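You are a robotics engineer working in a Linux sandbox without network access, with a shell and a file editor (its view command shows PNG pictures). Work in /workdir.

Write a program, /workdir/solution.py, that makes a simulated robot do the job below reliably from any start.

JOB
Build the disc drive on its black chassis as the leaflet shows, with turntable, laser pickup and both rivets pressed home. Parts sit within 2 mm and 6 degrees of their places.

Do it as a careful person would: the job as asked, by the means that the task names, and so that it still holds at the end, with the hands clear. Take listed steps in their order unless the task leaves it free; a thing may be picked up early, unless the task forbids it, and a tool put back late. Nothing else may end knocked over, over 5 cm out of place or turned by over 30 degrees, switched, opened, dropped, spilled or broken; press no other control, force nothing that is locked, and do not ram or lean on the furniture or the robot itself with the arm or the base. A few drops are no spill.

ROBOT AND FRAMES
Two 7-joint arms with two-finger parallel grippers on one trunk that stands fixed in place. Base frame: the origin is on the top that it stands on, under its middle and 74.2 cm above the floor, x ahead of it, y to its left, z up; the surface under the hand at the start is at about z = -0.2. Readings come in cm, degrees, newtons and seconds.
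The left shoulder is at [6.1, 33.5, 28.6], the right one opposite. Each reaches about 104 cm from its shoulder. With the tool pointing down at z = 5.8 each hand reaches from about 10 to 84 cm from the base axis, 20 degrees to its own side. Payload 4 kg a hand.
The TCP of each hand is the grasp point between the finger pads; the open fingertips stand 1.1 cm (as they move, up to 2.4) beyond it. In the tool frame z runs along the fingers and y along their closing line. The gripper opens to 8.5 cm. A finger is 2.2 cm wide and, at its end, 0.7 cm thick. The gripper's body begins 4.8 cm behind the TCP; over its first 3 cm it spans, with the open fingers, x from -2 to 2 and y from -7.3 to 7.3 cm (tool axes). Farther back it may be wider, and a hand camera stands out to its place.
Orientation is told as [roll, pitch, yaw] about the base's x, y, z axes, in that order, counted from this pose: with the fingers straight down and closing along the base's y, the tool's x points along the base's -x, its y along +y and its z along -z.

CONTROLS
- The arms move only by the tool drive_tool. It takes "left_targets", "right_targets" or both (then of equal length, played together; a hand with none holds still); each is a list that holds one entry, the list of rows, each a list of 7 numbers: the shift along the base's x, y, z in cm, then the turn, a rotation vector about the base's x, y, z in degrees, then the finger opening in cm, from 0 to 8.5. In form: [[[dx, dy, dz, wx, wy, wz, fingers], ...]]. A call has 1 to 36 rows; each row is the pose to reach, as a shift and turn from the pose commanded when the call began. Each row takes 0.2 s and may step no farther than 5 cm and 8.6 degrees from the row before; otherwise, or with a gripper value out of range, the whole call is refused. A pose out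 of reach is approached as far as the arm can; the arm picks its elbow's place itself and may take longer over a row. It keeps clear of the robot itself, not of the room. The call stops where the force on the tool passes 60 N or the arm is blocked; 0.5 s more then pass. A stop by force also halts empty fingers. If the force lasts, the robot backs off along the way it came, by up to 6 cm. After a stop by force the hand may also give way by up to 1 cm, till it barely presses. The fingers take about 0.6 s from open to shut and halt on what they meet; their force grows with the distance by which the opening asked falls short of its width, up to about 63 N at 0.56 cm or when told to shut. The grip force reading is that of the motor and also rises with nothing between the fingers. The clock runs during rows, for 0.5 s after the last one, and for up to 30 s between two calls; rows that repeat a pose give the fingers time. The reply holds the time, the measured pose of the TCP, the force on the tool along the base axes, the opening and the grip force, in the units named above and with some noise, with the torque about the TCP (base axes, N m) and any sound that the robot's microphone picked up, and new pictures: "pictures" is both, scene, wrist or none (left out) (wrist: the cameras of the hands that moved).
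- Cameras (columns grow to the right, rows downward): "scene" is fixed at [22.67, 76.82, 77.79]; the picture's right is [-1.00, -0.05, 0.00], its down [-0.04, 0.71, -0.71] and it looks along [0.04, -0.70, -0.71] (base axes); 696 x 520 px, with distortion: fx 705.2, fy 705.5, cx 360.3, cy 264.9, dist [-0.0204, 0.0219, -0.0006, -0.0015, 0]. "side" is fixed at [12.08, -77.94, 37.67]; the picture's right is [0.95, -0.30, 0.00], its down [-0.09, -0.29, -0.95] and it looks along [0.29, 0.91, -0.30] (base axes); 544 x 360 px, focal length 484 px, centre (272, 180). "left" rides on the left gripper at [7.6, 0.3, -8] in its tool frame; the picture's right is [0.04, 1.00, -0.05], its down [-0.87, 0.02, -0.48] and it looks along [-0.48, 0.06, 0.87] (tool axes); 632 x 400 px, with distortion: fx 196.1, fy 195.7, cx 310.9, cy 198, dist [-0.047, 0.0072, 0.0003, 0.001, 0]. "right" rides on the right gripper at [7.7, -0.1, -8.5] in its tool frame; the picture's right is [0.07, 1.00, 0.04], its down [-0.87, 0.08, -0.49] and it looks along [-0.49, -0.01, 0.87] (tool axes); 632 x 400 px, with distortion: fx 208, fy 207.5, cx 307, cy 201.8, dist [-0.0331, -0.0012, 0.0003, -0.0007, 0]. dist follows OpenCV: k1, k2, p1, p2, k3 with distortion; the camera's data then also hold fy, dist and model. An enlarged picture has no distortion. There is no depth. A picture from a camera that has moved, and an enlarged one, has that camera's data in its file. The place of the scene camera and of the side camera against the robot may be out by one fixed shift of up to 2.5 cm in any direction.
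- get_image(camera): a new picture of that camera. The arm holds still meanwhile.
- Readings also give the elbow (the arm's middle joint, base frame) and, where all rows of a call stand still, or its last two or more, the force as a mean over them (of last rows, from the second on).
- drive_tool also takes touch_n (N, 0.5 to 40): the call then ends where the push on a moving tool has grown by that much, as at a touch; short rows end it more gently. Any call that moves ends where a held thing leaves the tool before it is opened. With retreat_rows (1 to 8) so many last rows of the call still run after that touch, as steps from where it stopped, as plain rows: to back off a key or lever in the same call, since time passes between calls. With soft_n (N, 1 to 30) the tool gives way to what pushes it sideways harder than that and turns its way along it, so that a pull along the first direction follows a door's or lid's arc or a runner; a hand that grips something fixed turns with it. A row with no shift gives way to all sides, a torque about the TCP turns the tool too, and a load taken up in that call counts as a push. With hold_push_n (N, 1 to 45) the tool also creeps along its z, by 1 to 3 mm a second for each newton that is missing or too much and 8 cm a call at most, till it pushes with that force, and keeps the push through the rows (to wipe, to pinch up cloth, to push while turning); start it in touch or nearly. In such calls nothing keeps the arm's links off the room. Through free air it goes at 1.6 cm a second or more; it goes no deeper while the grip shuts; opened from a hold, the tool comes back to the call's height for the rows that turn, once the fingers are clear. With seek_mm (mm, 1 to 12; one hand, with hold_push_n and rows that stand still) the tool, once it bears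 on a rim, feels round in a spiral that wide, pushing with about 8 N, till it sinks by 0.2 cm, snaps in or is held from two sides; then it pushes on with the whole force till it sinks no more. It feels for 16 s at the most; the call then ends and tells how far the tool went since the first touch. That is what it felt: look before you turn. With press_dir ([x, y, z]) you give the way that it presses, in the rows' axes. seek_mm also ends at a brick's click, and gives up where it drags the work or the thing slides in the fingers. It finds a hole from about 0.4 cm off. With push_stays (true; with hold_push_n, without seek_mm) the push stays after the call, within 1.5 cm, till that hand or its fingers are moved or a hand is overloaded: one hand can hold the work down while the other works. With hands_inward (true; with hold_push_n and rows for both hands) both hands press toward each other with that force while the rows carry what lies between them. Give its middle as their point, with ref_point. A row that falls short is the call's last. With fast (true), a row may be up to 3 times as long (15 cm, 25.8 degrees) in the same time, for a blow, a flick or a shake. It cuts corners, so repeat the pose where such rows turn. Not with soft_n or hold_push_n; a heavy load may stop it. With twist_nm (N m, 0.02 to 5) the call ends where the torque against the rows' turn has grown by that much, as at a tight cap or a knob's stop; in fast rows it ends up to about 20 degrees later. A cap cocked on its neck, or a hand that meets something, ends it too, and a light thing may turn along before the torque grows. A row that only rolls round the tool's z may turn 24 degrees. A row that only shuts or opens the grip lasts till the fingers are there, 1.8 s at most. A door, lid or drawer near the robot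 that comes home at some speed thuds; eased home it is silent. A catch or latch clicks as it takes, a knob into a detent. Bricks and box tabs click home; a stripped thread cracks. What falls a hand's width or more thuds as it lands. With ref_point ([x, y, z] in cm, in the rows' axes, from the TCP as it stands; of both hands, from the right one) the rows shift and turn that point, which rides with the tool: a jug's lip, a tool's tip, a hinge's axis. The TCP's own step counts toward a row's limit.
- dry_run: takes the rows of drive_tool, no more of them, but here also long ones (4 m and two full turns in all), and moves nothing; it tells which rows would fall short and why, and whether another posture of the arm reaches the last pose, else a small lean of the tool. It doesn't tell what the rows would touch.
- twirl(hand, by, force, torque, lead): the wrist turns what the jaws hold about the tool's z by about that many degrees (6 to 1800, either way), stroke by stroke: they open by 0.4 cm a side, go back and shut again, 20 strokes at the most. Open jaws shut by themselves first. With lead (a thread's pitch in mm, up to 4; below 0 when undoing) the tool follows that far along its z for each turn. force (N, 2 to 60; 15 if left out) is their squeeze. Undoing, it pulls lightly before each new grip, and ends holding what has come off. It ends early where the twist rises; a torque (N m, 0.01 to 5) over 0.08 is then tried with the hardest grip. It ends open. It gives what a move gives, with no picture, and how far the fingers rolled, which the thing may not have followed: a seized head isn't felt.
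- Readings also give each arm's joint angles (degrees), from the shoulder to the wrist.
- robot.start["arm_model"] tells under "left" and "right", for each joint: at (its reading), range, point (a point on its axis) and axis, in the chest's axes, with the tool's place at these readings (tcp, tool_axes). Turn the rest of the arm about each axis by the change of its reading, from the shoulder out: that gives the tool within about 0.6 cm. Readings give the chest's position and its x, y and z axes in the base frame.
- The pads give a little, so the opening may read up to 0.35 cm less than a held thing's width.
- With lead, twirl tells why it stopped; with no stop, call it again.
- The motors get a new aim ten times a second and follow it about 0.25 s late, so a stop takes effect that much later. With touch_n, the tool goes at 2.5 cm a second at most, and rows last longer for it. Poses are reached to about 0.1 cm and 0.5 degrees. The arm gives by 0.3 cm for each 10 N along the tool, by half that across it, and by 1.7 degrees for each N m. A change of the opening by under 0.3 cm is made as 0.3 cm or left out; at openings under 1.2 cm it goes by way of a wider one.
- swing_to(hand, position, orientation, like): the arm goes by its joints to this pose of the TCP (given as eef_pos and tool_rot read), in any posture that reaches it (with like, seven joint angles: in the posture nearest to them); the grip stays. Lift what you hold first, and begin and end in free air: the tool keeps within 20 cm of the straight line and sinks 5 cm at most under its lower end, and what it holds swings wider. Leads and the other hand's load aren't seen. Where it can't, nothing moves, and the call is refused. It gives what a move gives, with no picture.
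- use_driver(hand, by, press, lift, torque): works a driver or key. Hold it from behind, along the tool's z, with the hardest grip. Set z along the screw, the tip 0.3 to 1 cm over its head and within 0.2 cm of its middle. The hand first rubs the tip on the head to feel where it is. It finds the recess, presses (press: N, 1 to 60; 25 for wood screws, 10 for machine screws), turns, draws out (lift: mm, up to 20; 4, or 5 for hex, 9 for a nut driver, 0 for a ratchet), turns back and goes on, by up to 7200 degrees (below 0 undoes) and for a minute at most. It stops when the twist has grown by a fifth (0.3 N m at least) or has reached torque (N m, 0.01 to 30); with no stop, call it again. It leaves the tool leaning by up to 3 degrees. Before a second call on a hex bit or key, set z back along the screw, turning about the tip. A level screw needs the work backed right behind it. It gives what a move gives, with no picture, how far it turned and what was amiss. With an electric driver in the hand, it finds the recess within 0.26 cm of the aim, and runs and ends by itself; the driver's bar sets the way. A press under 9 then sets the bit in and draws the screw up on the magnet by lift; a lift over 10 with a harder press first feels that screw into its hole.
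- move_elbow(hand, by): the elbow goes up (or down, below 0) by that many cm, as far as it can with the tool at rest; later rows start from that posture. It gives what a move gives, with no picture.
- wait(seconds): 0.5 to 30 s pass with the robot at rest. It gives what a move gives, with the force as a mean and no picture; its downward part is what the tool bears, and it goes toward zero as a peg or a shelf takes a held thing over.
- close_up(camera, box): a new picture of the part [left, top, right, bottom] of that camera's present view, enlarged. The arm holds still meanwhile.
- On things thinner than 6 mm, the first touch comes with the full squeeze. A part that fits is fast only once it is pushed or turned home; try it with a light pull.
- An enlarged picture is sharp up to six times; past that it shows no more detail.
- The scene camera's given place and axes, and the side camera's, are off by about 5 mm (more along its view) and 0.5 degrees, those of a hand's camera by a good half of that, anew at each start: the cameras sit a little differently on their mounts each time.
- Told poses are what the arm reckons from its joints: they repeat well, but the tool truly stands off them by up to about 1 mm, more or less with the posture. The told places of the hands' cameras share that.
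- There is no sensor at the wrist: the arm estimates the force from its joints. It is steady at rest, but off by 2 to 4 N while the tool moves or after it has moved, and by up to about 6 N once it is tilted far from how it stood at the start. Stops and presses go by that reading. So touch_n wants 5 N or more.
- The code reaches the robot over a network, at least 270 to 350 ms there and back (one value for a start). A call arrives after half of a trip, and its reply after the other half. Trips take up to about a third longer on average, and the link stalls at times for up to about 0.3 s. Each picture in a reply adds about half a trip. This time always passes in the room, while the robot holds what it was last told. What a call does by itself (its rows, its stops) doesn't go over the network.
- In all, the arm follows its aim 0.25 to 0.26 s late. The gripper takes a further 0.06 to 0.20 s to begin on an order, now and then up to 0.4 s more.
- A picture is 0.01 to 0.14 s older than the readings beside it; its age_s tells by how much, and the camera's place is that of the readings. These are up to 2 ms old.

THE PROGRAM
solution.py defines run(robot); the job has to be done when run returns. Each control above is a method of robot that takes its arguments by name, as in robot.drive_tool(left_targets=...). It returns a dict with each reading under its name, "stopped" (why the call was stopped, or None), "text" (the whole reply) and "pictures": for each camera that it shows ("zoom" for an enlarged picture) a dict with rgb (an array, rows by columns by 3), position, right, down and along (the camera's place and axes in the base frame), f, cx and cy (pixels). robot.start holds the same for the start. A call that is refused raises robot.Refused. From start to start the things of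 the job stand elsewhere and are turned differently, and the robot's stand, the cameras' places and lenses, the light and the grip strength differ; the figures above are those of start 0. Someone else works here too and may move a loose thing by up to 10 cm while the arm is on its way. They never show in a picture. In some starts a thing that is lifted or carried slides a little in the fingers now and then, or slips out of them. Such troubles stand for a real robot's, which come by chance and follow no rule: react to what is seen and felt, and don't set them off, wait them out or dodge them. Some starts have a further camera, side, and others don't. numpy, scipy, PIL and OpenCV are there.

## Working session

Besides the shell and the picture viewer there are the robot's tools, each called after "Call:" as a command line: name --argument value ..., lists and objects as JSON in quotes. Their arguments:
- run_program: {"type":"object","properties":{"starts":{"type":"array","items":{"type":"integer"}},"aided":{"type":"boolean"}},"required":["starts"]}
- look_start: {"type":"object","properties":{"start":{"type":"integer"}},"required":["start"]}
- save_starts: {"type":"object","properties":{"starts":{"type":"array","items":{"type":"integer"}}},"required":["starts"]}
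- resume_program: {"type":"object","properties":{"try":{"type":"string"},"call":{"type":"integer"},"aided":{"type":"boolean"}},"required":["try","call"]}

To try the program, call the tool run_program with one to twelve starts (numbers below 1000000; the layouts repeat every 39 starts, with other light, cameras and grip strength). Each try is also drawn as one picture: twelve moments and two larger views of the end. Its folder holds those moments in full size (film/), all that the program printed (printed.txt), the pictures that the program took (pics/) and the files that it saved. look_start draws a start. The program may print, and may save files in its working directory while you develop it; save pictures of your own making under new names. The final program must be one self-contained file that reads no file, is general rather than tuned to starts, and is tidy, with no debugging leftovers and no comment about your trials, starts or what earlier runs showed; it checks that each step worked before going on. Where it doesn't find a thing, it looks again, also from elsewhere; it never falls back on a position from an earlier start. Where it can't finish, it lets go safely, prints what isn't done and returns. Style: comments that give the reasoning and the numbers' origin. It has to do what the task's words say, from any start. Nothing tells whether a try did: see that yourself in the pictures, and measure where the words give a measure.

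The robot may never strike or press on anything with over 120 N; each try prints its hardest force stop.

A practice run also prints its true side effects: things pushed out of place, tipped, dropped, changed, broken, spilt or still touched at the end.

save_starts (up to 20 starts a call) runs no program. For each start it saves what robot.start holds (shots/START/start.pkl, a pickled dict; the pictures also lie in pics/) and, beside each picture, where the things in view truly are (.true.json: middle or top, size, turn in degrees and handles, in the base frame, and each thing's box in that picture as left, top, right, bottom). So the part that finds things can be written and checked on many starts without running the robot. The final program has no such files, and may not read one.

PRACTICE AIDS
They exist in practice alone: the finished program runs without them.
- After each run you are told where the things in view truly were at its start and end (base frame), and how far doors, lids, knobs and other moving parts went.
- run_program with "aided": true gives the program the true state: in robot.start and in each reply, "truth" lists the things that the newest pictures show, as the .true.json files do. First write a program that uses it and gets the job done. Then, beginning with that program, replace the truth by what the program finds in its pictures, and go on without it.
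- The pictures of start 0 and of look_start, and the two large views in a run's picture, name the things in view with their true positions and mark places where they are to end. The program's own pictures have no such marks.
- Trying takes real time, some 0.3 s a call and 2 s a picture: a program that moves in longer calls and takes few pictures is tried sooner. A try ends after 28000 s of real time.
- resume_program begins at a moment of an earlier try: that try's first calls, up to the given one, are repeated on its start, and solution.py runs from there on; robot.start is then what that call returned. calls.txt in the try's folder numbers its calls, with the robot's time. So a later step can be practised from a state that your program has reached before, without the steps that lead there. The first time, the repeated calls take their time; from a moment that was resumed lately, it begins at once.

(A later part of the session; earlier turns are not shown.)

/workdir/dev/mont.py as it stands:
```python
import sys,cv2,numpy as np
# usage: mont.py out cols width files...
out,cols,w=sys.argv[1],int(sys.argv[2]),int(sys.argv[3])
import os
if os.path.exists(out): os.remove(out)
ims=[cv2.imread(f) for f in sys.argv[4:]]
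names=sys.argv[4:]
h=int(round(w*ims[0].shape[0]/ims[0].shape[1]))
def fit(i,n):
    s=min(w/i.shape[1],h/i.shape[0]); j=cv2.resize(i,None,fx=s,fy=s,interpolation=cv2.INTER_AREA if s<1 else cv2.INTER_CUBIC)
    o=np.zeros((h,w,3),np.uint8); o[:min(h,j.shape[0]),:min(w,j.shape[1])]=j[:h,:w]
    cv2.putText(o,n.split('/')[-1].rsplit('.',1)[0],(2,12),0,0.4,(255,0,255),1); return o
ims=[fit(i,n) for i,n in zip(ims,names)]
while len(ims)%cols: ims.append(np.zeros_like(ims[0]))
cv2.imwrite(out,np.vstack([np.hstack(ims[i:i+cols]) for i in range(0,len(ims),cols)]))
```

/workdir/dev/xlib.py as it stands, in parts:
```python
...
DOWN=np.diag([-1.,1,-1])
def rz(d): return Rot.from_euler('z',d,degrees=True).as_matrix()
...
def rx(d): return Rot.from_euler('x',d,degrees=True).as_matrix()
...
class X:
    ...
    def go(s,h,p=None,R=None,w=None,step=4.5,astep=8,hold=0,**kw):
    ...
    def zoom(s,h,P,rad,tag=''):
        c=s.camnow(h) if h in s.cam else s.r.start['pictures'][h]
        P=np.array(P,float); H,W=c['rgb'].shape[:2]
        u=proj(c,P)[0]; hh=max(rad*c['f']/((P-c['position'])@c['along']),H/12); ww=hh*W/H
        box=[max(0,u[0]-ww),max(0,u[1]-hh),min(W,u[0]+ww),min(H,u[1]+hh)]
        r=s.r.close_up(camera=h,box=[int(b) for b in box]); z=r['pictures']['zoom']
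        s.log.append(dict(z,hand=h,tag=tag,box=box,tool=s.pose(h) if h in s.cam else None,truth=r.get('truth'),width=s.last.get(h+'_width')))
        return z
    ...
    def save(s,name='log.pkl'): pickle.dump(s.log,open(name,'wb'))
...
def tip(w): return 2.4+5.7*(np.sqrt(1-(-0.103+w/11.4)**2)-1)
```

```bash
cd /workdir; head -16 runs/005_start2/log.txt | cut -c1-420; grep -v "None {}" runs/005_start2/log.txt | cut -c1-500 | head; cat > dev/logmont.py <<'E'
import sys,cv2,numpy as np,pickle,os
# logmont.py log.pkl cols width [filter]
if os.path.exists('view/m.png'): os.remove('view/m.png')
L=pickle.load(open(sys.argv[1],'rb')); cols,w=int(sys.argv[2]),int(sys.argv[3]); f=sys.argv[4] if len(sys.argv)>4 else 'True'
h=w*400//632; ims=[]
for i,z in enumerate(L):
    tag=z['tag']
    if not eval(f): continue
    im=z['rgb'][...,::-1]; s=min(w/im.shape[1],h/im.shape[0]); j=cv2.resize(im,None,fx=s,fy=s,interpolation=cv2.INTER_AREA)
    o=np.zeros((h,w,3),np.uint8); o[:min(h,j.shape[0]),:min(w,j.shape[1])]=j[:h,:w]; cv2.putText(o,f'{i} {tag}',(2,12),0,0.45,(255,0,255),1); ims.append(o)
while len(ims)%cols: ims.append(np.zeros_like(ims[0]))
cv2.imwrite('view/m.png',np.vstack([np.hstack(ims[i:i+cols]) for i in range(0,len(ims),cols)]))
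E
python3 dev/logmont.py runs/005_start2/log.pkl 4 440
```

```text
swing 6.2s like [ -28.   25.    0.  108.  -50.   87. -139.] t 10.2 r [64.38, -26.62, 29.11] [40.6, -30.6, -16.7] F [1.4, -0.2, 3.1] T [-0.47, 0.05, -0.22] w 8.51 0.5 q [-57.7, 57.9, -90.8, 100.4, -123.1, -36.0, -46.1] stopped (right hand): the force on the tool passed its limit at 66 N (the readings are from after the stop); the commanded pose is now the measured one {'stops so far': '1, the hardest at 66 N'}
swing 2.1s like [ 29.  34.   0.  92.   0.  54. 151.] t 12.8 l [48.91, 9.2, 13.94] [0.0, 0.3, 0.1] F [0.6, 0.5, -0.1] T [-0.09, 0.11, 0.01] w 8.51 0.0 q [28.2, 34.4, -0.9, 91.5, 0.5, 54.4, 150.6] None {'stops so far': '1, the hardest at 66 N'}
go 1.1s err [-0.04  0.    0.07] 0.52 t 14.4 l [48.86, 9.2, 7.67] [0.1, -0.5, 0.1] F [1.4, 0.4, 1.4] T [-0.05, 0.09, -0.1] w 3.95 0.0 q [28.2, 39.6, -1.4, 95.9, 1.7, 44.1, 149.4] None {'stops so far': '1, the hardest at 66 N'}
go 2.6s err [ 0.05  0.03 -0.01] 0.22 t 17.4 l [48.95, 9.23, 3.59] [0.0, 0.2, 0.1] F [1.1, -0.7, 1.1] T [0.16, 0.26, -0.13] w 3.95 0.1 q [28.2, 44.0, -0.9, 96.6, 0.9, 39.5, 150.4] None {'stops so far': '1, the hardest at 66 N'}
go 2.6s err [-0.02  0.01 -0.01] 0.51 t 18.8 l [48.93, 9.24, 3.58] [0.0, 0.1, -0.4] F [1.2, -0.4, 1.5] T [0.08, 0.24, -0.16] w 1.57 78.8 q [28.0, 44.0, -1.1, 96.7, 1.1, 39.4, 150.8] None {'stops so far': '1, the hardest at 66 N'}
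go 2.2s err [ 0.03 -0.02  0.09] 0.14 t 20.2 l [48.93, 9.18, 14.09] [0.0, 0.1, 0.1] F [1.8, -0.1, 0.1] T [0.07, 0.24, -0.09] w 1.57 78.7 q [28.1, 34.2, -1.2, 91.5, 0.7, 54.4, 150.4] None {'stops so far': '1, the hardest at 66 N'}
swing 7.4s like [ 13.   9.   0.  96. -31.  70.  87.] t 24.9 l [42.06, 9.18, 35.06] [-0.2, 29.8, 89.8] F [0.7, 1.4, -2.3] T [-0.33, 0.04, -0.33] w 1.57 78.4 q [14.1, 9.0, 1.4, 96.2, -31.2, 70.5, 86.9] None {'stops so far': '1, the hardest at 66 N'}
swing 10.3s like [   6.   19.   -0.  116.  -71.   66. -130.] t 31.4 r [41.97, -2.74, 30.43] [0.2, 59.8, -89.8] F [1.9, 0.4, -0.4] T [-0.13, 0.12, 0.17] w 8.51 0.0 q [-40.9, 71.6, -105.1, 114.4, -131.3, -37.6, -158.7] None {'stops so far': '1, the hardest at 66 N'}
swing 3.8s like [-13.  37.   0. 121. -78.  95. 159.] t 36.5 l [42.02, 10.39, 32.93] [0.8, 89.9, 90.8] F [2.3, 2.1, -1.1] T [-0.26, 0.12, -0.59] w 1.57 78.5 q [-13.9, 36.9, -1.0, 121.2, -77.5, 94.1, 158.5] None {'stops so far': '1, the hardest at 66 N'}
swing 2.0s like [ -28.   25.    0.  108.  -50.   87. -139.] t 39.6 r [42.02, -25.01, 30.03] [0.0, 60.0, -90.2] F [0.8, 0.6, -0.5] T [-0.17, 0.08, 0.1] w 8.51 0.2 q [-66.8, 84.3, -114.8, 106.9, -145.5, -68.0, -134.0] None {'stops so far': '1, the hardest at 66 N'}
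swing 5.5s like [ 29.  34.   0.  92.   0.  54. 151.] t 44.5 l [48.88, 9.14, 13.97] [0.0, -0.1, 0.0] F [0.5, 0.4, -1.0] T [0.08, 0.06, -0.03] w 1.57 79.0 q [28.7, 34.1, -0.4, 91.9, 0.3, 53.9, 150.8] None {'stops so far': '1, the hardest at 66 N'}
go 2.2s err [0.41 0.9  6.53] 5.14 t 46.0 l [49.31, 10.1, 11.13] [-4.1, -3.1, 0.2] F [-0.4, -0.2, -2.9] T [0.11, -0.15, -0.08] w 1.57 79.1 q [24.1, 34.1, -3.2, 99.0, -0.6, 42.3, 153.6] stopped in row 3 (left hand): the force on the tool passed its limit at 66 N (the readings are from after the stop); the commanded pose is now the measured one {'stops so far': '2, the hardest at 66 N'}
go 2.4s err [0.37 0.64 5.83] 4.20 t 48.0 l [49.27, 9.84, 9.43] [-3.2, -2.7, 0.4] F [0.2, 1.3, 1.4] T [-0.07, 0.02, -0.09] w 1.57 79.1 q [25.0, 36.2, -3.0, 99.0, 0.3, 41.0, 152.0] stopped in row 1 (left hand): the force on the tool changed by as much as was asked; the commanded pose now lies on the row's line, as far along as the tool got {'stops so far': '2, the hardest at 66 N'}
go 1.0s err [0.02 0.   0.04] 0.10 t 49.5 l [49.29, 9.84, 9.47] [-3.2, -2.8, 0.4] F [0.3, 1.3, 1.6] T [-0.07, 0.01, -0.09] w 4.0 0.1 q [25.0, 36.2, -3.0, 99.0, 0.3, 41.0, 152.0] None {'stops so far': '2, the hardest at 66 N'}
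go 1.4s err [-0.03  0.05  0.02] 0.33 t 51.0 l [48.87, 9.25, 14.02] [-0.1, 0.3, -0.1] F [1.6, 0.6, 1.1] T [-0.11, 0.19, -0.12] w 4.0 0.2 q [26.8, 34.3, -2.9, 91.6, 1.8, 54.4, 149.9] None {'stops so far': '2, the hardest at 66 N'}
swing 0.8s like [ -28.   25.    0.  108.  -50.   87. -139.] t 52.2 r [42.0, -25.05, 30.0] [-0.1, 59.8, -90.2] F [0.8, -0.4, -0.4] T [-0.13, 0.11, 0.13] w 8.51 0.0 q [-67.8, 82.3, -112.4, 106.8, -148.0, -66.6, -131.2] None {'stops so far': '2, the hardest at 66 N'}
swing 6.2s like [ -28.   25.    0.  108.  -50.   87. -139.] t 10.2 r [64.38, -26.62, 29.11] [40.6, -30.6, -16.7] F [1.4, -0.2, 3.1] T [-0.47, 0.05, -0.22] w 8.51 0.5 q [-57.7, 57.9, -90.8, 100.4, -123.1, -36.0, -46.1] stopped (right hand): the force on the tool passed its limit at 66 N (the readings are from after the stop); the commanded pose is now the measured one {'stops so far': '1, the hardest at 66 N'}
swing 2.1s like [ 29.  34.   0.  92.   0.  54. 151.] t 12.8 l [48.91, 9.2, 13.94] [0.0, 0.3, 0.1] F [0.6, 0.5, -0.1] T [-0.09, 0.11, 0.01] w 8.51 0.0 q [28.2, 34.4, -0.9, 91.5, 0.5, 54.4, 150.6] None {'stops so far': '1, the hardest at 66 N'}
go 1.1s err [-0.04  0.    0.07] 0.52 t 14.4 l [48.86, 9.2, 7.67] [0.1, -0.5, 0.1] F [1.4, 0.4, 1.4] T [-0.05, 0.09, -0.1] w 3.95 0.0 q [28.2, 39.6, -1.4, 95.9, 1.7, 44.1, 149.4] None {'stops so far': '1, the hardest at 66 N'}
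go 2.6s err [ 0.05  0.03 -0.01] 0.22 t 17.4 l [48.95, 9.23, 3.59] [0.0, 0.2, 0.1] F [1.1, -0.7, 1.1] T [0.16, 0.26, -0.13] w 3.95 0.1 q [28.2, 44.0, -0.9, 96.6, 0.9, 39.5, 150.4] None {'stops so far': '1, the hardest at 66 N'}
go 2.6s err [-0.02  0.01 -0.01] 0.51 t 18.8 l [48.93, 9.24, 3.58] [0.0, 0.1, -0.4] F [1.2, -0.4, 1.5] T [0.08, 0.24, -0.16] w 1.57 78.8 q [28.0, 44.0, -1.1, 96.7, 1.1, 39.4, 150.8] None {'stops so far': '1, the hardest at 66 N'}
go 2.2s err [ 0.03 -0.02  0.09] 0.14 t 20.2 l [48.93, 9.18, 14.09] [0.0, 0.1, 0.1] F [1.8, -0.1, 0.1] T [0.07, 0.24, -0.09] w 1.57 78.7 q [28.1, 34.2, -1.2, 91.5, 0.7, 54.4, 150.4] None {'stops so far': '1, the hardest at 66 N'}
swing 7.4s like [ 13.   9.   0.  96. -31.  70.  87.] t 24.9 l [42.06, 9.18, 35.06] [-0.2, 29.8, 89.8] F [0.7, 1.4, -2.3] T [-0.33, 0.04, -0.33] w 1.57 78.4 q [14.1, 9.0, 1.4, 96.2, -31.2, 70.5, 86.9] None {'stops so far': '1, the hardest at 66 N'}
swing 10.3s like [   6.   19.   -0.  116.  -71.   66. -130.] t 31.4 r [41.97, -2.74, 30.43] [0.2, 59.8, -89.8] F [1.9, 0.4, -0.4] T [-0.13, 0.12, 0.17] w 8.51 0.0 q [-40.9, 71.6, -105.1, 114.4, -131.3, -37.6, -158.7] None {'stops so far': '1, the hardest at 66 N'}
swing 3.8s like [-13.  37.   0. 121. -78.  95. 159.] t 36.5 l [42.02, 10.39, 32.93] [0.8, 89.9, 90.8] F [2.3, 2.1, -1.1] T [-0.26, 0.12, -0.59] w 1.57 78.5 q [-13.9, 36.9, -1.0, 121.2, -77.5, 94.1, 158.5] None {'stops so far': '1, the hardest at 66 N'}
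swing 2.0s like [ -28.   25.    0.  108.  -50.   87. -139.] t 39.6 r [42.02, -25.01, 30.03] [0.0, 60.0, -90.2] F [0.8, 0.6, -0.5] T [-0.17, 0.08, 0.1] w 8.51 0.2 q [-66.8, 84.3, -114.8, 106.9, -145.5, -68.0, -134.0] None {'stops so far': '1, the hardest at 66 N'}
```

View /workdir/runs/005_start2/film.png

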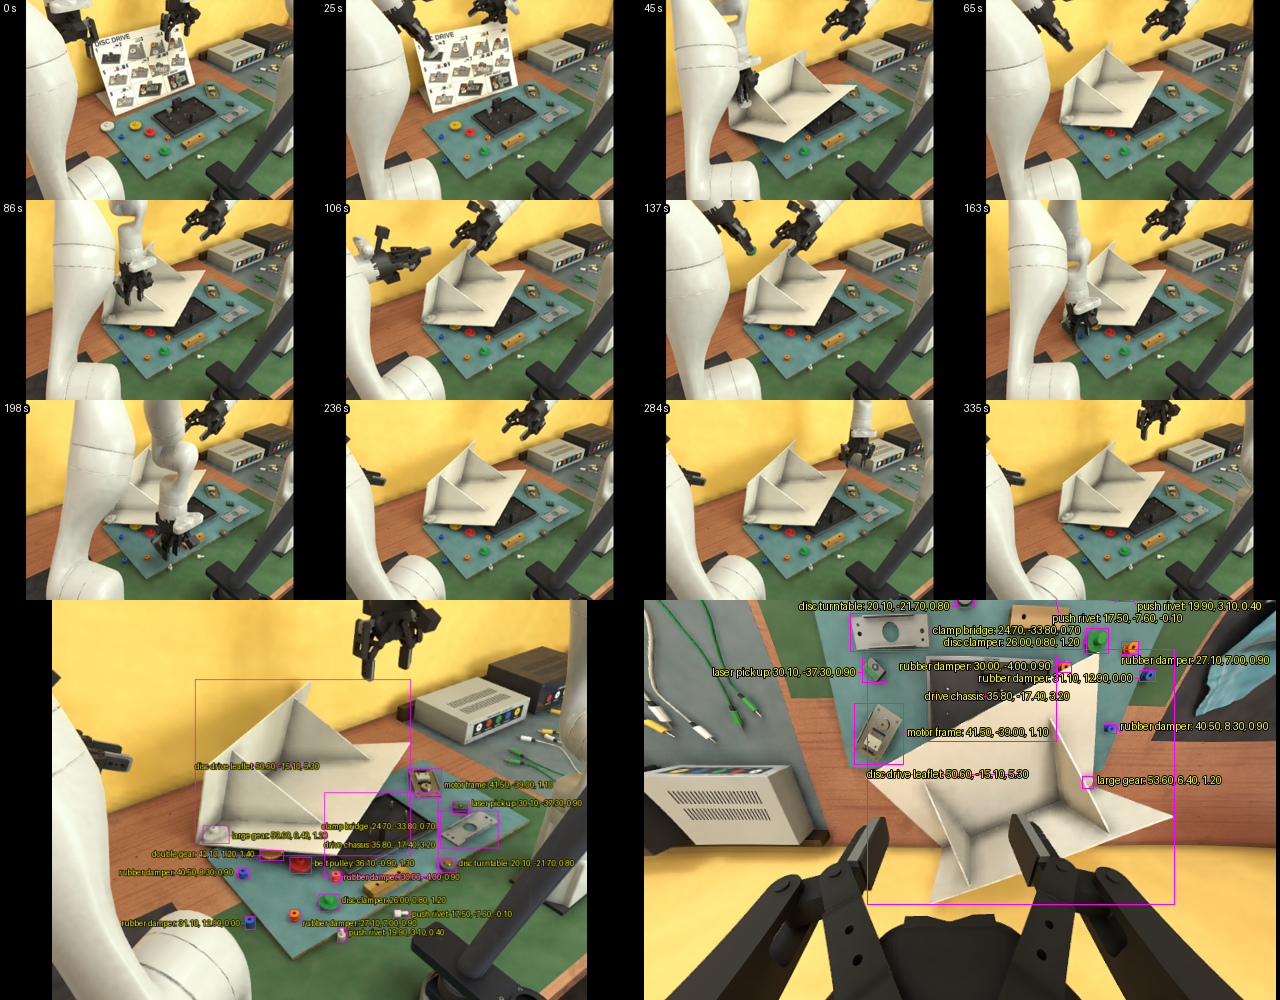

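View /workdir/view/m.png

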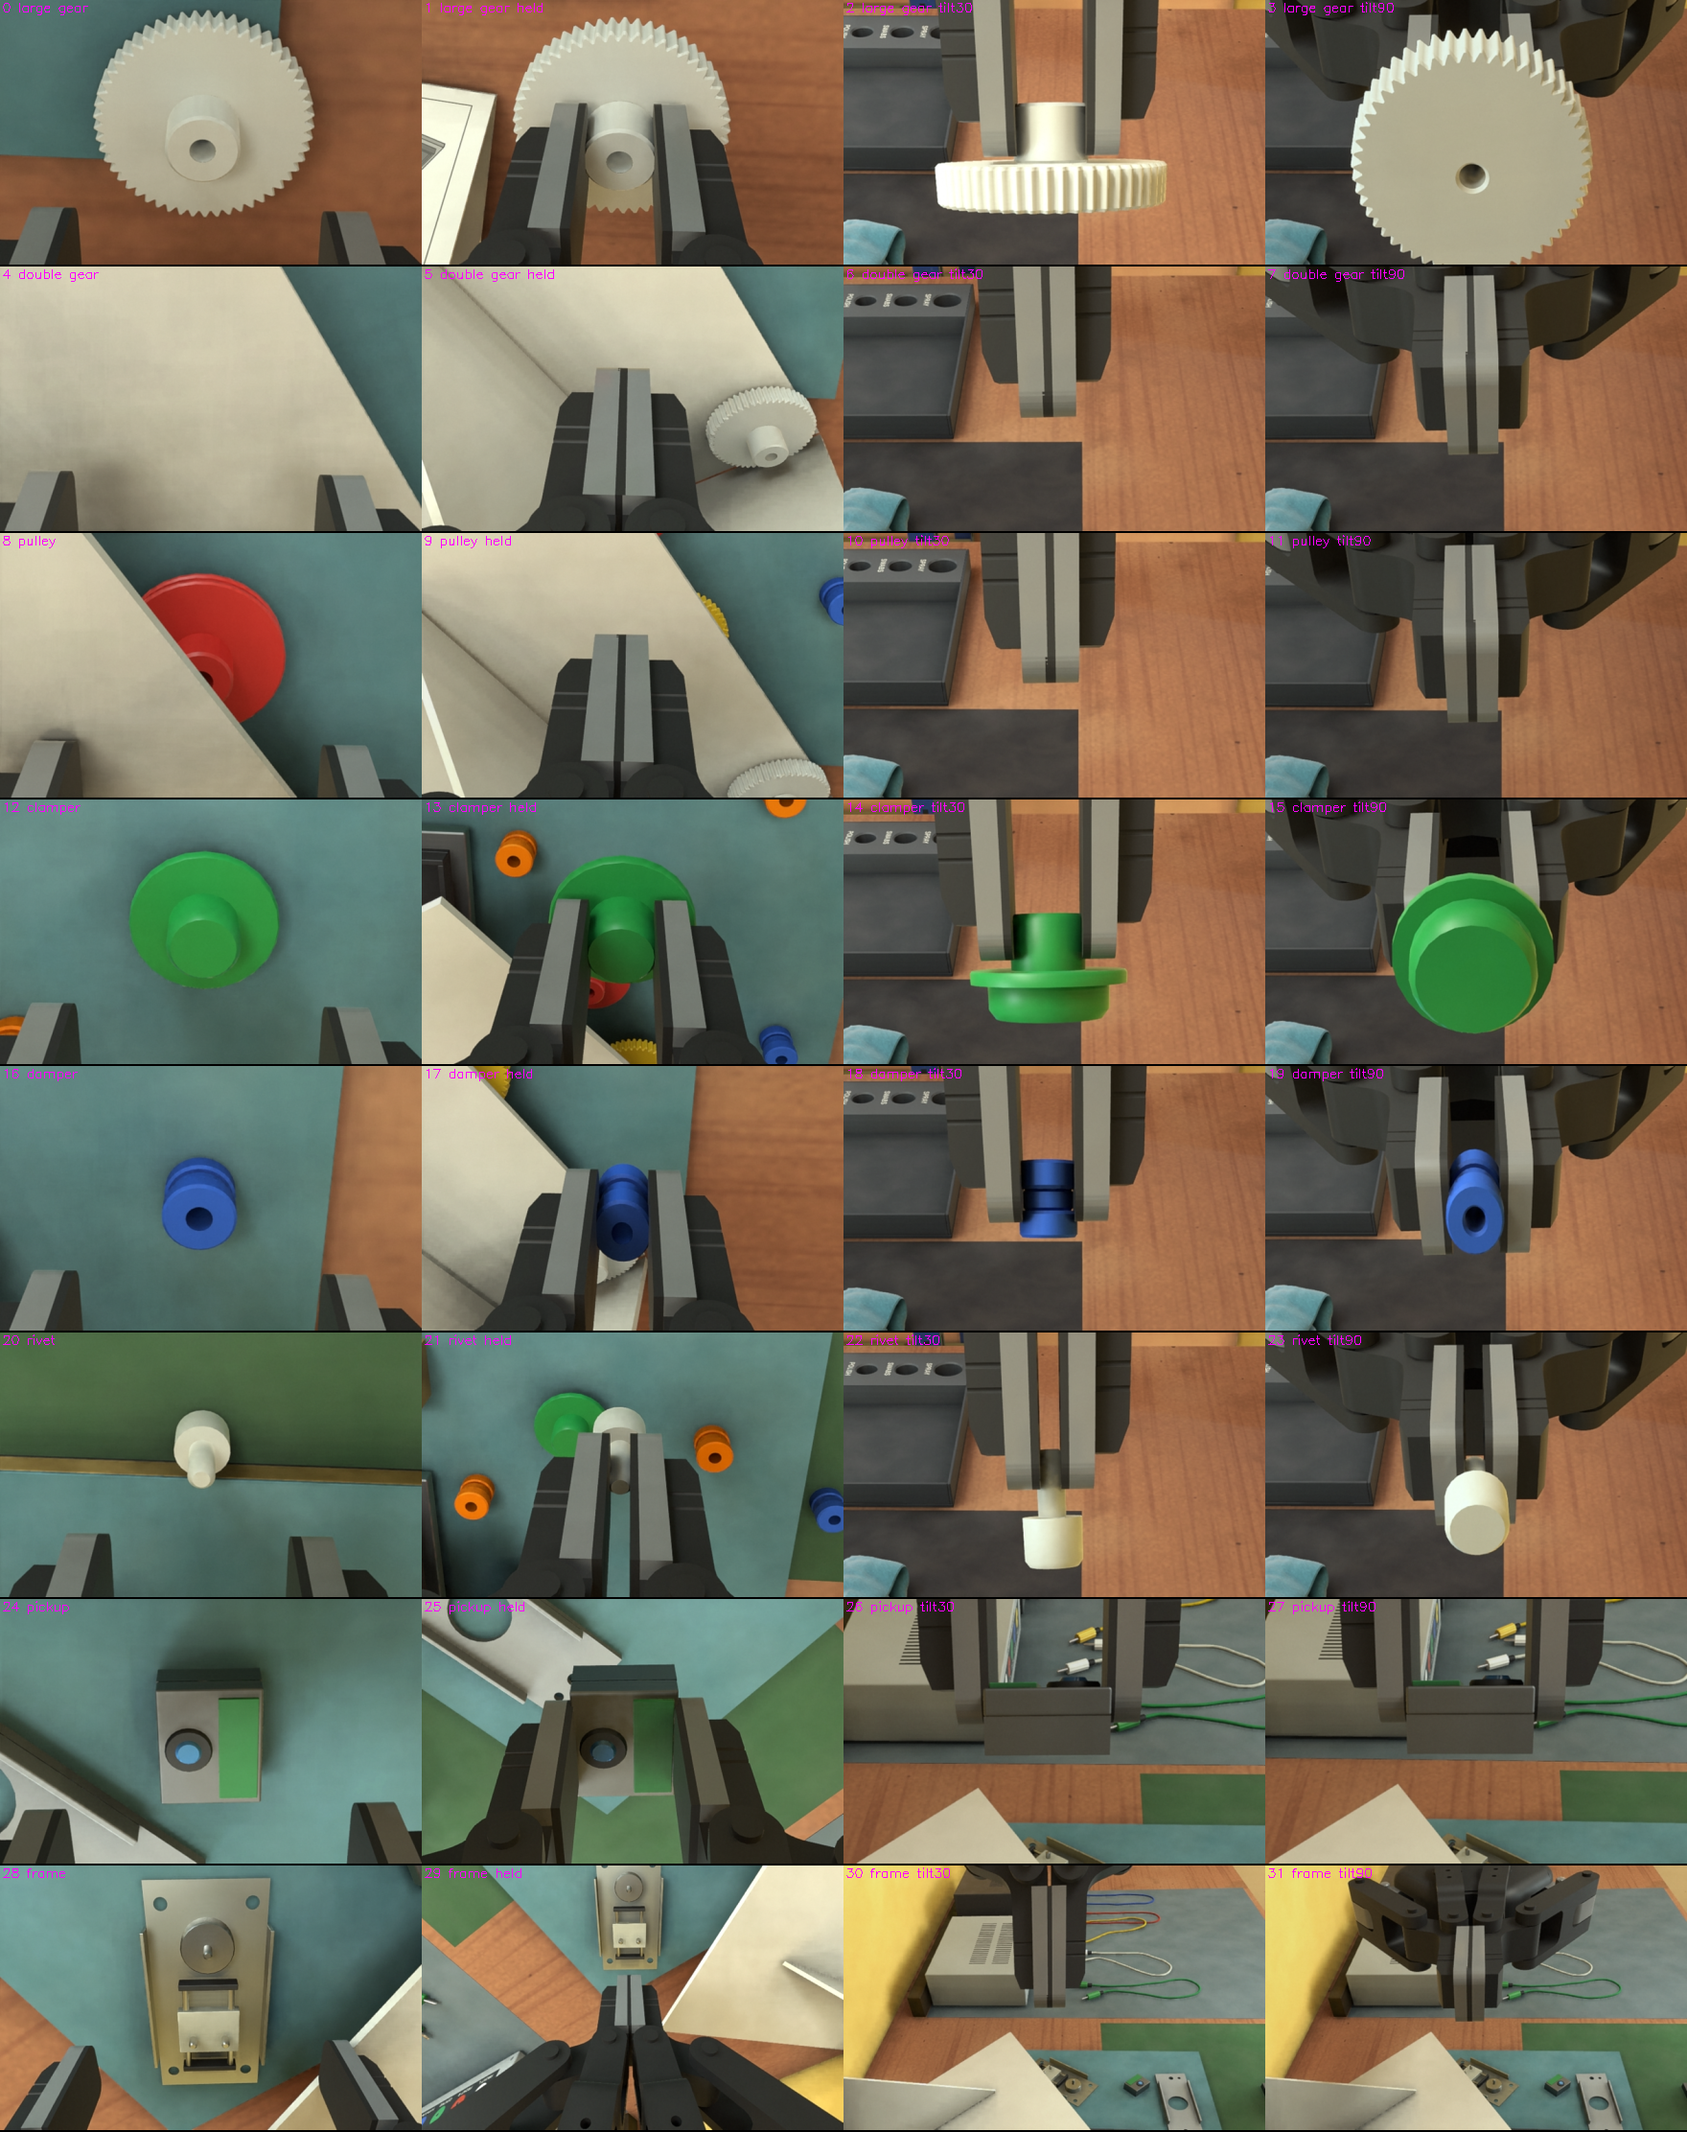

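```bash
cd /workdir
tail -14 runs/005_start2/log.txt | cut -c1-150 | head -5
cat dev/xlib.py > solution.py; cat >> solution.py <<'E'
def run(robot):
    x=X(robot)
    h,o,sg='left','right',1
    items=[('double gear',[40.3,19.9],2.3,1.5,4,90),('pulley',[16,3.5],2.1,1.5,4,90),('turntable',[27.3,-19.6],1.1,2.8,5,90),('frame',[34.5,-14.7],1.0,5.7,8,87),('bridge',[18,-13.5],1.0,4.4,7,92),('pickup',[12.2,11.6],1.0,2.4,4.5,36)]
    Ro=rx(sg*60)@rz(-sg*90)@DOWN
    x.go(o,[42,-20,32],rz(-90)@DOWN); x.go(o,[42,-48,32],rz(-120)@DOWN)
    x.go(h,[36,20,32],rz(90)@DOWN)
    for n,xy,zt,w,wo,yaw in items:
        R=rz(yaw)@DOWN; z=zt+tip(w)
        x.go(h,[*xy,20],R); x.go(h,[*xy,z+4],R,w=wo,hold=2); x.zoom(h,[*xy,zt],3 if w<4 else 6,n)
        x.go(h,[*xy,z],R,step=1,touch_n=8); x.go(h,w=w-0.4); x.go(h,[*xy,20],R)
        x.zoom(h,[*xy,20-tip(w)],3 if w<4 else 6,n+' held')
        for tilt in (30,88):
            Rh=rx(-sg*tilt)@rz(sg*90)@DOWN
            P=np.array([40,sg*8,33.])
            x.go(h,P-Rh[:,2]*tip(w),Rh)
            if tilt==30:
                x.go(o,[40,-20,32],rz(-90)@DOWN); x.go(o,P-Ro@np.array([7.6,0,8.]),Ro)
            x.zoom(o,P,2.2 if w<4 else 5,n+' tilt%d'%tilt)
        x.go(o,[40,-20,32],rz(-90)@DOWN); x.go(o,[42,-48,32],rz(-120)@DOWN)
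        x.go(h,[36,10,25],R)
        x.go(h,[*xy,20],R); x.go(h,[*xy,z+1],R);x.go(h,[*xy,z],R,touch_n=8); x.go(h,w=wo); x.go(h,[*xy,20],R)
    P=np.array([40,8,33.])
    x.go(h,P,rx(-30)@rz(90)@DOWN)
    x.go(o,[40,-20,32],rz(-90)@DOWN); x.go(o,P+[0,4,7]-Ro@np.array([7.6,0,30.]),Ro)
    for yaw,w in((90,8.5),(90,4),(90,1.5),(180,1.5)):
        Rh=rx(-30)@rz(yaw)@DOWN
        x.go(h,P,Rh,w=w,hold=4); x.zoom(o,P-Rh[:,2]*4,7.5,'grip %d %.1f'%(yaw,w))
        if w==1.5: x.zoom(o,P-Rh[:,2]*13,17,'grip %d %.1f'%(yaw,w))
    x.save()
E
```

```text
go 2.3s err [ 0.01 -0.04  0.08] 0.57 t 286.1 r [41.61, -38.94, 6.63] [0.4, -0.4, -36.0] F [0.0, -0.4, 1.8] T [0.13, -0.1, -0.07] w 8.04 0.3 q [25.5, 3
go 5.3s err [ 0.04 -0.05  1.1 ] 0.32 t 289.1 r [41.64, -38.95, 3.65] [0.3, 0.0, -35.9] F [0.3, -1.1, 0.6] T [-0.01, 0.07, -0.04] w 8.04 0.1 q [22.1, 4
go 2.5s err [-0.11  0.04 -0.02] 0.33 t 290.6 r [41.53, -38.91, 3.63] [0.0, -0.1, -36.0] F [0.9, -0.1, -0.5] T [0.08, 0.16, 0.04] w 0.0 58.8 q [22.4, 4
go 1.0s err [-0.02  0.01 -0.03] 0.25 t 292.1 r [41.58, -38.89, 13.97] [-0.2, 0.1, -35.9] F [0.8, -0.5, -0.7] T [0.15, 0.13, -0.11] w 0.0 58.9 q [37.4,
swing 6.7s like [ 13.   9.   0.  97. -31.  70. -87.] t 303.0 r [42.0, -9.0, 34.71] [0.0, 29.7, -90.0] F [0.8, -0.9, -0.8] T [0.19, 0.09, 0.01] w 0.0 5
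```

Call:
run_program --starts '[3]' --aided true

```text
start 3: the program crashed; ended at 41 s after 27 calls; force stops 0; side effects: none; picture: runs/006_start3/film.png
truly, at the start (base frame, cm): rubber damper middle [19.9, 21.1, 1.4], turned -44.0 degrees; rubber damper middle [16.6, 32.4, 1.4], turned -163.0 degrees; rubber damper middle [23.7, 34.7, 0.5], turned 123.0 degrees; rubber damper middle [13.5, 35.2, 0.5], turned 54.0 degrees; motor frame middle [34.5, -14.7, 1.6], turned 87.0 degrees; large gear middle [38.2, 29.2, 1.6], turned 146.0 degrees; double gear middle [40.3, 19.9, 1.9], turned 71.0 degrees; belt pulley middle [16.0, 3.5, 1.8], turned 128.0 degrees; clamp bridge middle [18.0, -13.5, 1.2], turned -178.0 degrees; disc clamper middle [31.4, 18.9, 1.7], turned -13.0 degrees; laser pickup middle [12.2, 11.6, 0.9], turned -54.0 degrees; disc turntable middle [27.3, -19.6, 1.3], turned -129.0 degrees; push rivet middle [19.1, 16.5, 1.3], turned -99.0 degrees; push rivet middle [10.9, -17.7, 0.4], turned -124.0 degrees; disc drive leaflet middle [55.5, 2.7, 13.7], turned -92.0 degrees; drive chassis middle [29.4, 3.6, 3.7], turned -92.0 degrees
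truly, at the end (base frame, cm): rubber damper middle [19.9, 21.1, 1.4], turned -44.0 degrees; rubber damper middle [16.6, 32.4, 1.4], turned -163.0 degrees; rubber damper middle [23.7, 34.7, 0.5], turned 123.0 degrees; rubber damper middle [13.5, 35.2, 0.5], turned 54.0 degrees; motor frame middle [34.5, -14.7, 1.6], turned 87.0 degrees; large gear middle [38.2, 29.2, 1.6], turned 146.0 degrees; double gear middle [40.3, 19.9, 1.9], turned 71.0 degrees; belt pulley middle [16.0, 3.5, 1.8], turned 128.0 degrees; clamp bridge middle [18.0, -13.5, 1.2], turned -178.0 degrees; disc clamper middle [31.4, 18.9, 1.7], turned -13.0 degrees; laser pickup middle [12.2, 11.6, 0.9], turned -54.0 degrees; disc turntable middle [27.3, -19.6, 1.3], turned -129.0 degrees; push rivet middle [19.1, 16.5, 1.3], turned -99.0 degrees; push rivet middle [10.9, -17.7, 0.4], turned -124.0 degrees; small disc player middle [49.5, -51.6, 3.2], turned -92.0 degrees; white signal plug middle [35.0, -52.9, 0.3], turned 124.0 degrees
Traceback (most recent call last):
  File "solution.py", line 82, in run
    x.go(h,[*xy,20],R); x.go(h,[*xy,z+4],R,w=wo,hold=2); x.zoom(h,[*xy,zt],3 if w<4 else 6,n)
                                                         ~~~~~~^^^^^^^^^^^^^^^^^^^^^^^^^^^^^^
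  File "solution.py", line 47, in zoom
    r=s.r.close_up(camera=h,box=[int(b) for b in box]); z=r['pictures']['zoom']
Refused: -105 is not a number from 0 to 400
```

```bash
cd /workdir; tail -4 runs/006_start3/log.txt | cut -c1-700; grep "t 289.1" runs/005_start2/log.txt | cut -c130-400
```

```text
go 0.7s err [ 0.01 -0.01  0.  ] 0.00 t 37.4 l [37.73, 26.53, 27.01] [-1.2, 0.0, 65.9] F [-0.7, -1.1, 0.8] T [0.37, -0.2, 0.06] w 4.06 0.0 q [59.2, 67.6, 132.9, 110.9, -50.7, 117.0, -175.7] None {}
go 0.5s err [-2.59  6.63  6.85] 24.13 t 38.4 l [37.71, 26.53, 26.85] [-1.2, 0.1, 65.9] F [-0.4, 0.0, 0.4] T [0.08, -0.12, 0.08] w 4.06 0.0 q [59.2, 67.7, 132.8, 111.1, -50.8, 116.9, -175.6] None {}
go 0.5s err [21.28 22.76  6.69] 23.73 t 39.4 l [37.28, 26.26, 26.69] [-1.2, 0.0, 66.3] F [-0.9, -0.3, 0.7] T [0.14, -0.12, 0.02] w 4.06 0.0 q [59.8, 68.0, 133.3, 111.9, -50.4, 116.9, -175.9] None {}
go 0.6s err [20.57 22.22 17.63] 23.13 t 40.5 l [36.57, 25.72, 26.13] [-1.2, 0.1, 66.9] F [-1.3, -1.0, -1.9] T [0.32, -0.12, -0.05] w 4.06 0.1 q [60.6, 69.2, 134.4, 113.5, -50.1, 117.5, -175.6] None {}
w 8.04 0.1 q [22.1, 41.0, 45.7, 123.8, -51.9, 36.9, -154.8] stopped in row 5 (right hand): the force on the tool changed by as much as was asked; the commanded pose now lies on the row's line, as far along as the tool got {'stops so far': '2, the hardest at 66 N'}
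```

```bash
cd /workdir
cat > dev/truth.py <<'E'
import json,glob,numpy as np
def things(s):
    T={}
    for k in ([s%39] + ([39] if s%39==0 else [])):
        for f in glob.glob(f'/workdir/shots/{k}/pics/*.true.json'):
            for t in json.load(open(f))['things']: T[(t['name'],tuple(t['centre']))]=t
        break
    return list(T.values())
E
cat > dev/t.py <<'E'
import sys; sys.path.insert(0,'dev')
from truth import *
import collections
rel=collections.defaultdict(list)
for s in range(39):
    T=things(s); c=[t for t in T if t['name']=='drive chassis']
    if not c: continue
    c=c[0]; a=np.radians(c['yaw']); R=np.array([[np.cos(a),-np.sin(a)],[np.sin(a),np.cos(a)]])
    for t in T:
        d=R.T@(np.array(t['centre'][:2])-c['centre'][:2]); rel[t['name']].append([*d,*t['centre'][:2],min(np.hypot(t['centre'][0]-6,abs(t['centre'][1])-33),99)])
        if 'leaflet' in t['name']: print(s,np.round(np.array(t['centre'])-c['centre'],1)[:2],t['centre'][0],t['size'],t['yaw'],c['yaw'],c['size'][0])
for k,v in rel.items(): v=np.array(v); print(k,v.min(0).round(1),v.max(0).round(1))
a=json.load(open('shots/39/pics/000_scene.true.json'))['things']; print([(t['name'],t['centre'],t['size'][0]) for t in a][:5])
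E
python3 dev/t.py
```

```text
2 [25.8 -0.5] 61.6 [41.5, 19.0, 26.2] -94.0 -92.0 22.2
3 [26.1 -0.9] 55.5 [44.3, 20.3, 28.0] -92.0 -92.0 22.4
4 [25.5  2.4] 58.0 [40.6, 18.6, 25.6] -87.0 -88.0 21.0
5 [25.  -6.2] 55.5 [40.6, 18.6, 25.6] -93.0 -94.0 21.3
6 [25.6 -2. ] 60.9 [39.5, 18.1, 24.9] -91.0 -91.0 22.3
8 [ 28.  -11.2] 63.7 [45.1, 20.7, 28.5] -85.0 -85.0 23.3
10 [26.   1.3] 63.2 [44.6, 20.4, 28.2] -87.0 -87.0 22.2
14 [25.6 -5.1] 57.2 [40.4, 18.5, 25.5] -96.0 -97.0 23.3
15 [25.8  2.1] 61.6 [40.1, 18.4, 25.3] -85.0 -84.0 24.0
17 [26.5  0. ] 60.2 [40.2, 18.4, 25.4] -91.0 -93.0 23.5
23 [25.9 -2.6] 55.9 [41.6, 19.1, 26.3] -96.0 -96.0 21.2
24 [25.9 -2. ] 59.3 [40.7, 18.7, 25.7] -95.0 -95.0 20.7
25 [26.5 -0.9] 57.6 [44.9, 20.6, 28.4] -91.0 -92.0 23.8
27 [26.2  0.2] 61.6 [39.2, 18.0, 24.8] -83.0 -84.0 21.1
28 [25.9  0.1] 62.2 [40.7, 18.7, 25.7] -90.0 -90.0 23.2
29 [25.7  1.4] 61.5 [42.9, 19.7, 27.1] -89.0 -90.0 22.5
31 [26.2  2.3] 61.3 [40.5, 18.6, 25.6] -94.0 -92.0 23.0
33 [26.   0.4] 61.6 [43.2, 19.8, 27.3] -89.0 -89.0 20.8
35 [25.7  2.8] 60.6 [39.9, 18.3, 25.2] -94.0 -92.0 21.6
36 [25.3 -6.2] 56.7 [44.7, 20.5, 28.2] -96.0 -96.0 22.8
37 [26.6  0.6] 63.2 [45.1, 20.7, 28.5] -87.0 -88.0 24.2
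38 [25.5 -3.2] 62.4 [41.7, 19.1, 26.3] -99.0 -97.0 21.8
rubber damper [-32.7 -17.9  13.5 -19.7   7.8] [ 7.5 16.1 53.2 37.5 49.9]
motor frame [ 16.7   4.1  34.5 -46.6  29.3] [ 25.1   9.6  47.  -12.   42.7]
large gear [-30.9 -13.3  22.5 -44.1  22.4] [28.7 15.4 50.9 34.4 49.7]
double gear [-24.8 -13.6  22.7 -20.4  28.3] [ 7.8 13.  49.1 27.7 52. ]
belt pulley [-24.8 -13.7  16.  -25.2  18.9] [17.1 13.  47.9 27.3 51.5]
clamp bridge [ 16.  -13.8  15.7 -46.6  11.3] [ 21.7  -8.9  29.8 -12.9  27.6]
disc clamper [-24.7 -17.4  14.1 -33.7  14.4] [30.4 11.3 47.7 27.4 49. ]
laser pickup [ -7.4 -17.5  12.2 -53.6  10.6] [31.  13.5 51.8 11.6 46.8]
disc turntable [-26.9 -17.4  17.2 -52.5  14.3] [31.   3.4 38.2 11.5 35.4]
push rivet [-33.9 -22.5  10.8 -36.4  11.5] [21.9 13.4 46.2 33.3 44.1]
drive chassis [  0.    0.   29.4 -26.4  28.9] [ 0.   0.  37.2  6.3 44.1]
teal job board [ -0.1  -1.1  32.3 -26.5  30.3] [ 0.1 -0.9 36.2  6.3 42.9]
disc drive leaflet [ -3.7  25.4  55.5 -19.6  51.7] [13.6 26.9 63.7  2.7 64.5]
[('rubber damper', [20.7, 20.9, 1.5], 1.7), ('rubber damper', [25.7, 31.8, 1.5], 1.7), ('rubber damper', [18.3, 30.4, 1.5], 1.7), ('rubber damper', [27.1, 28.9, 1.5], 1.7), ('motor frame', [42.1, -16.7, 1.7], 12.0)]
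```

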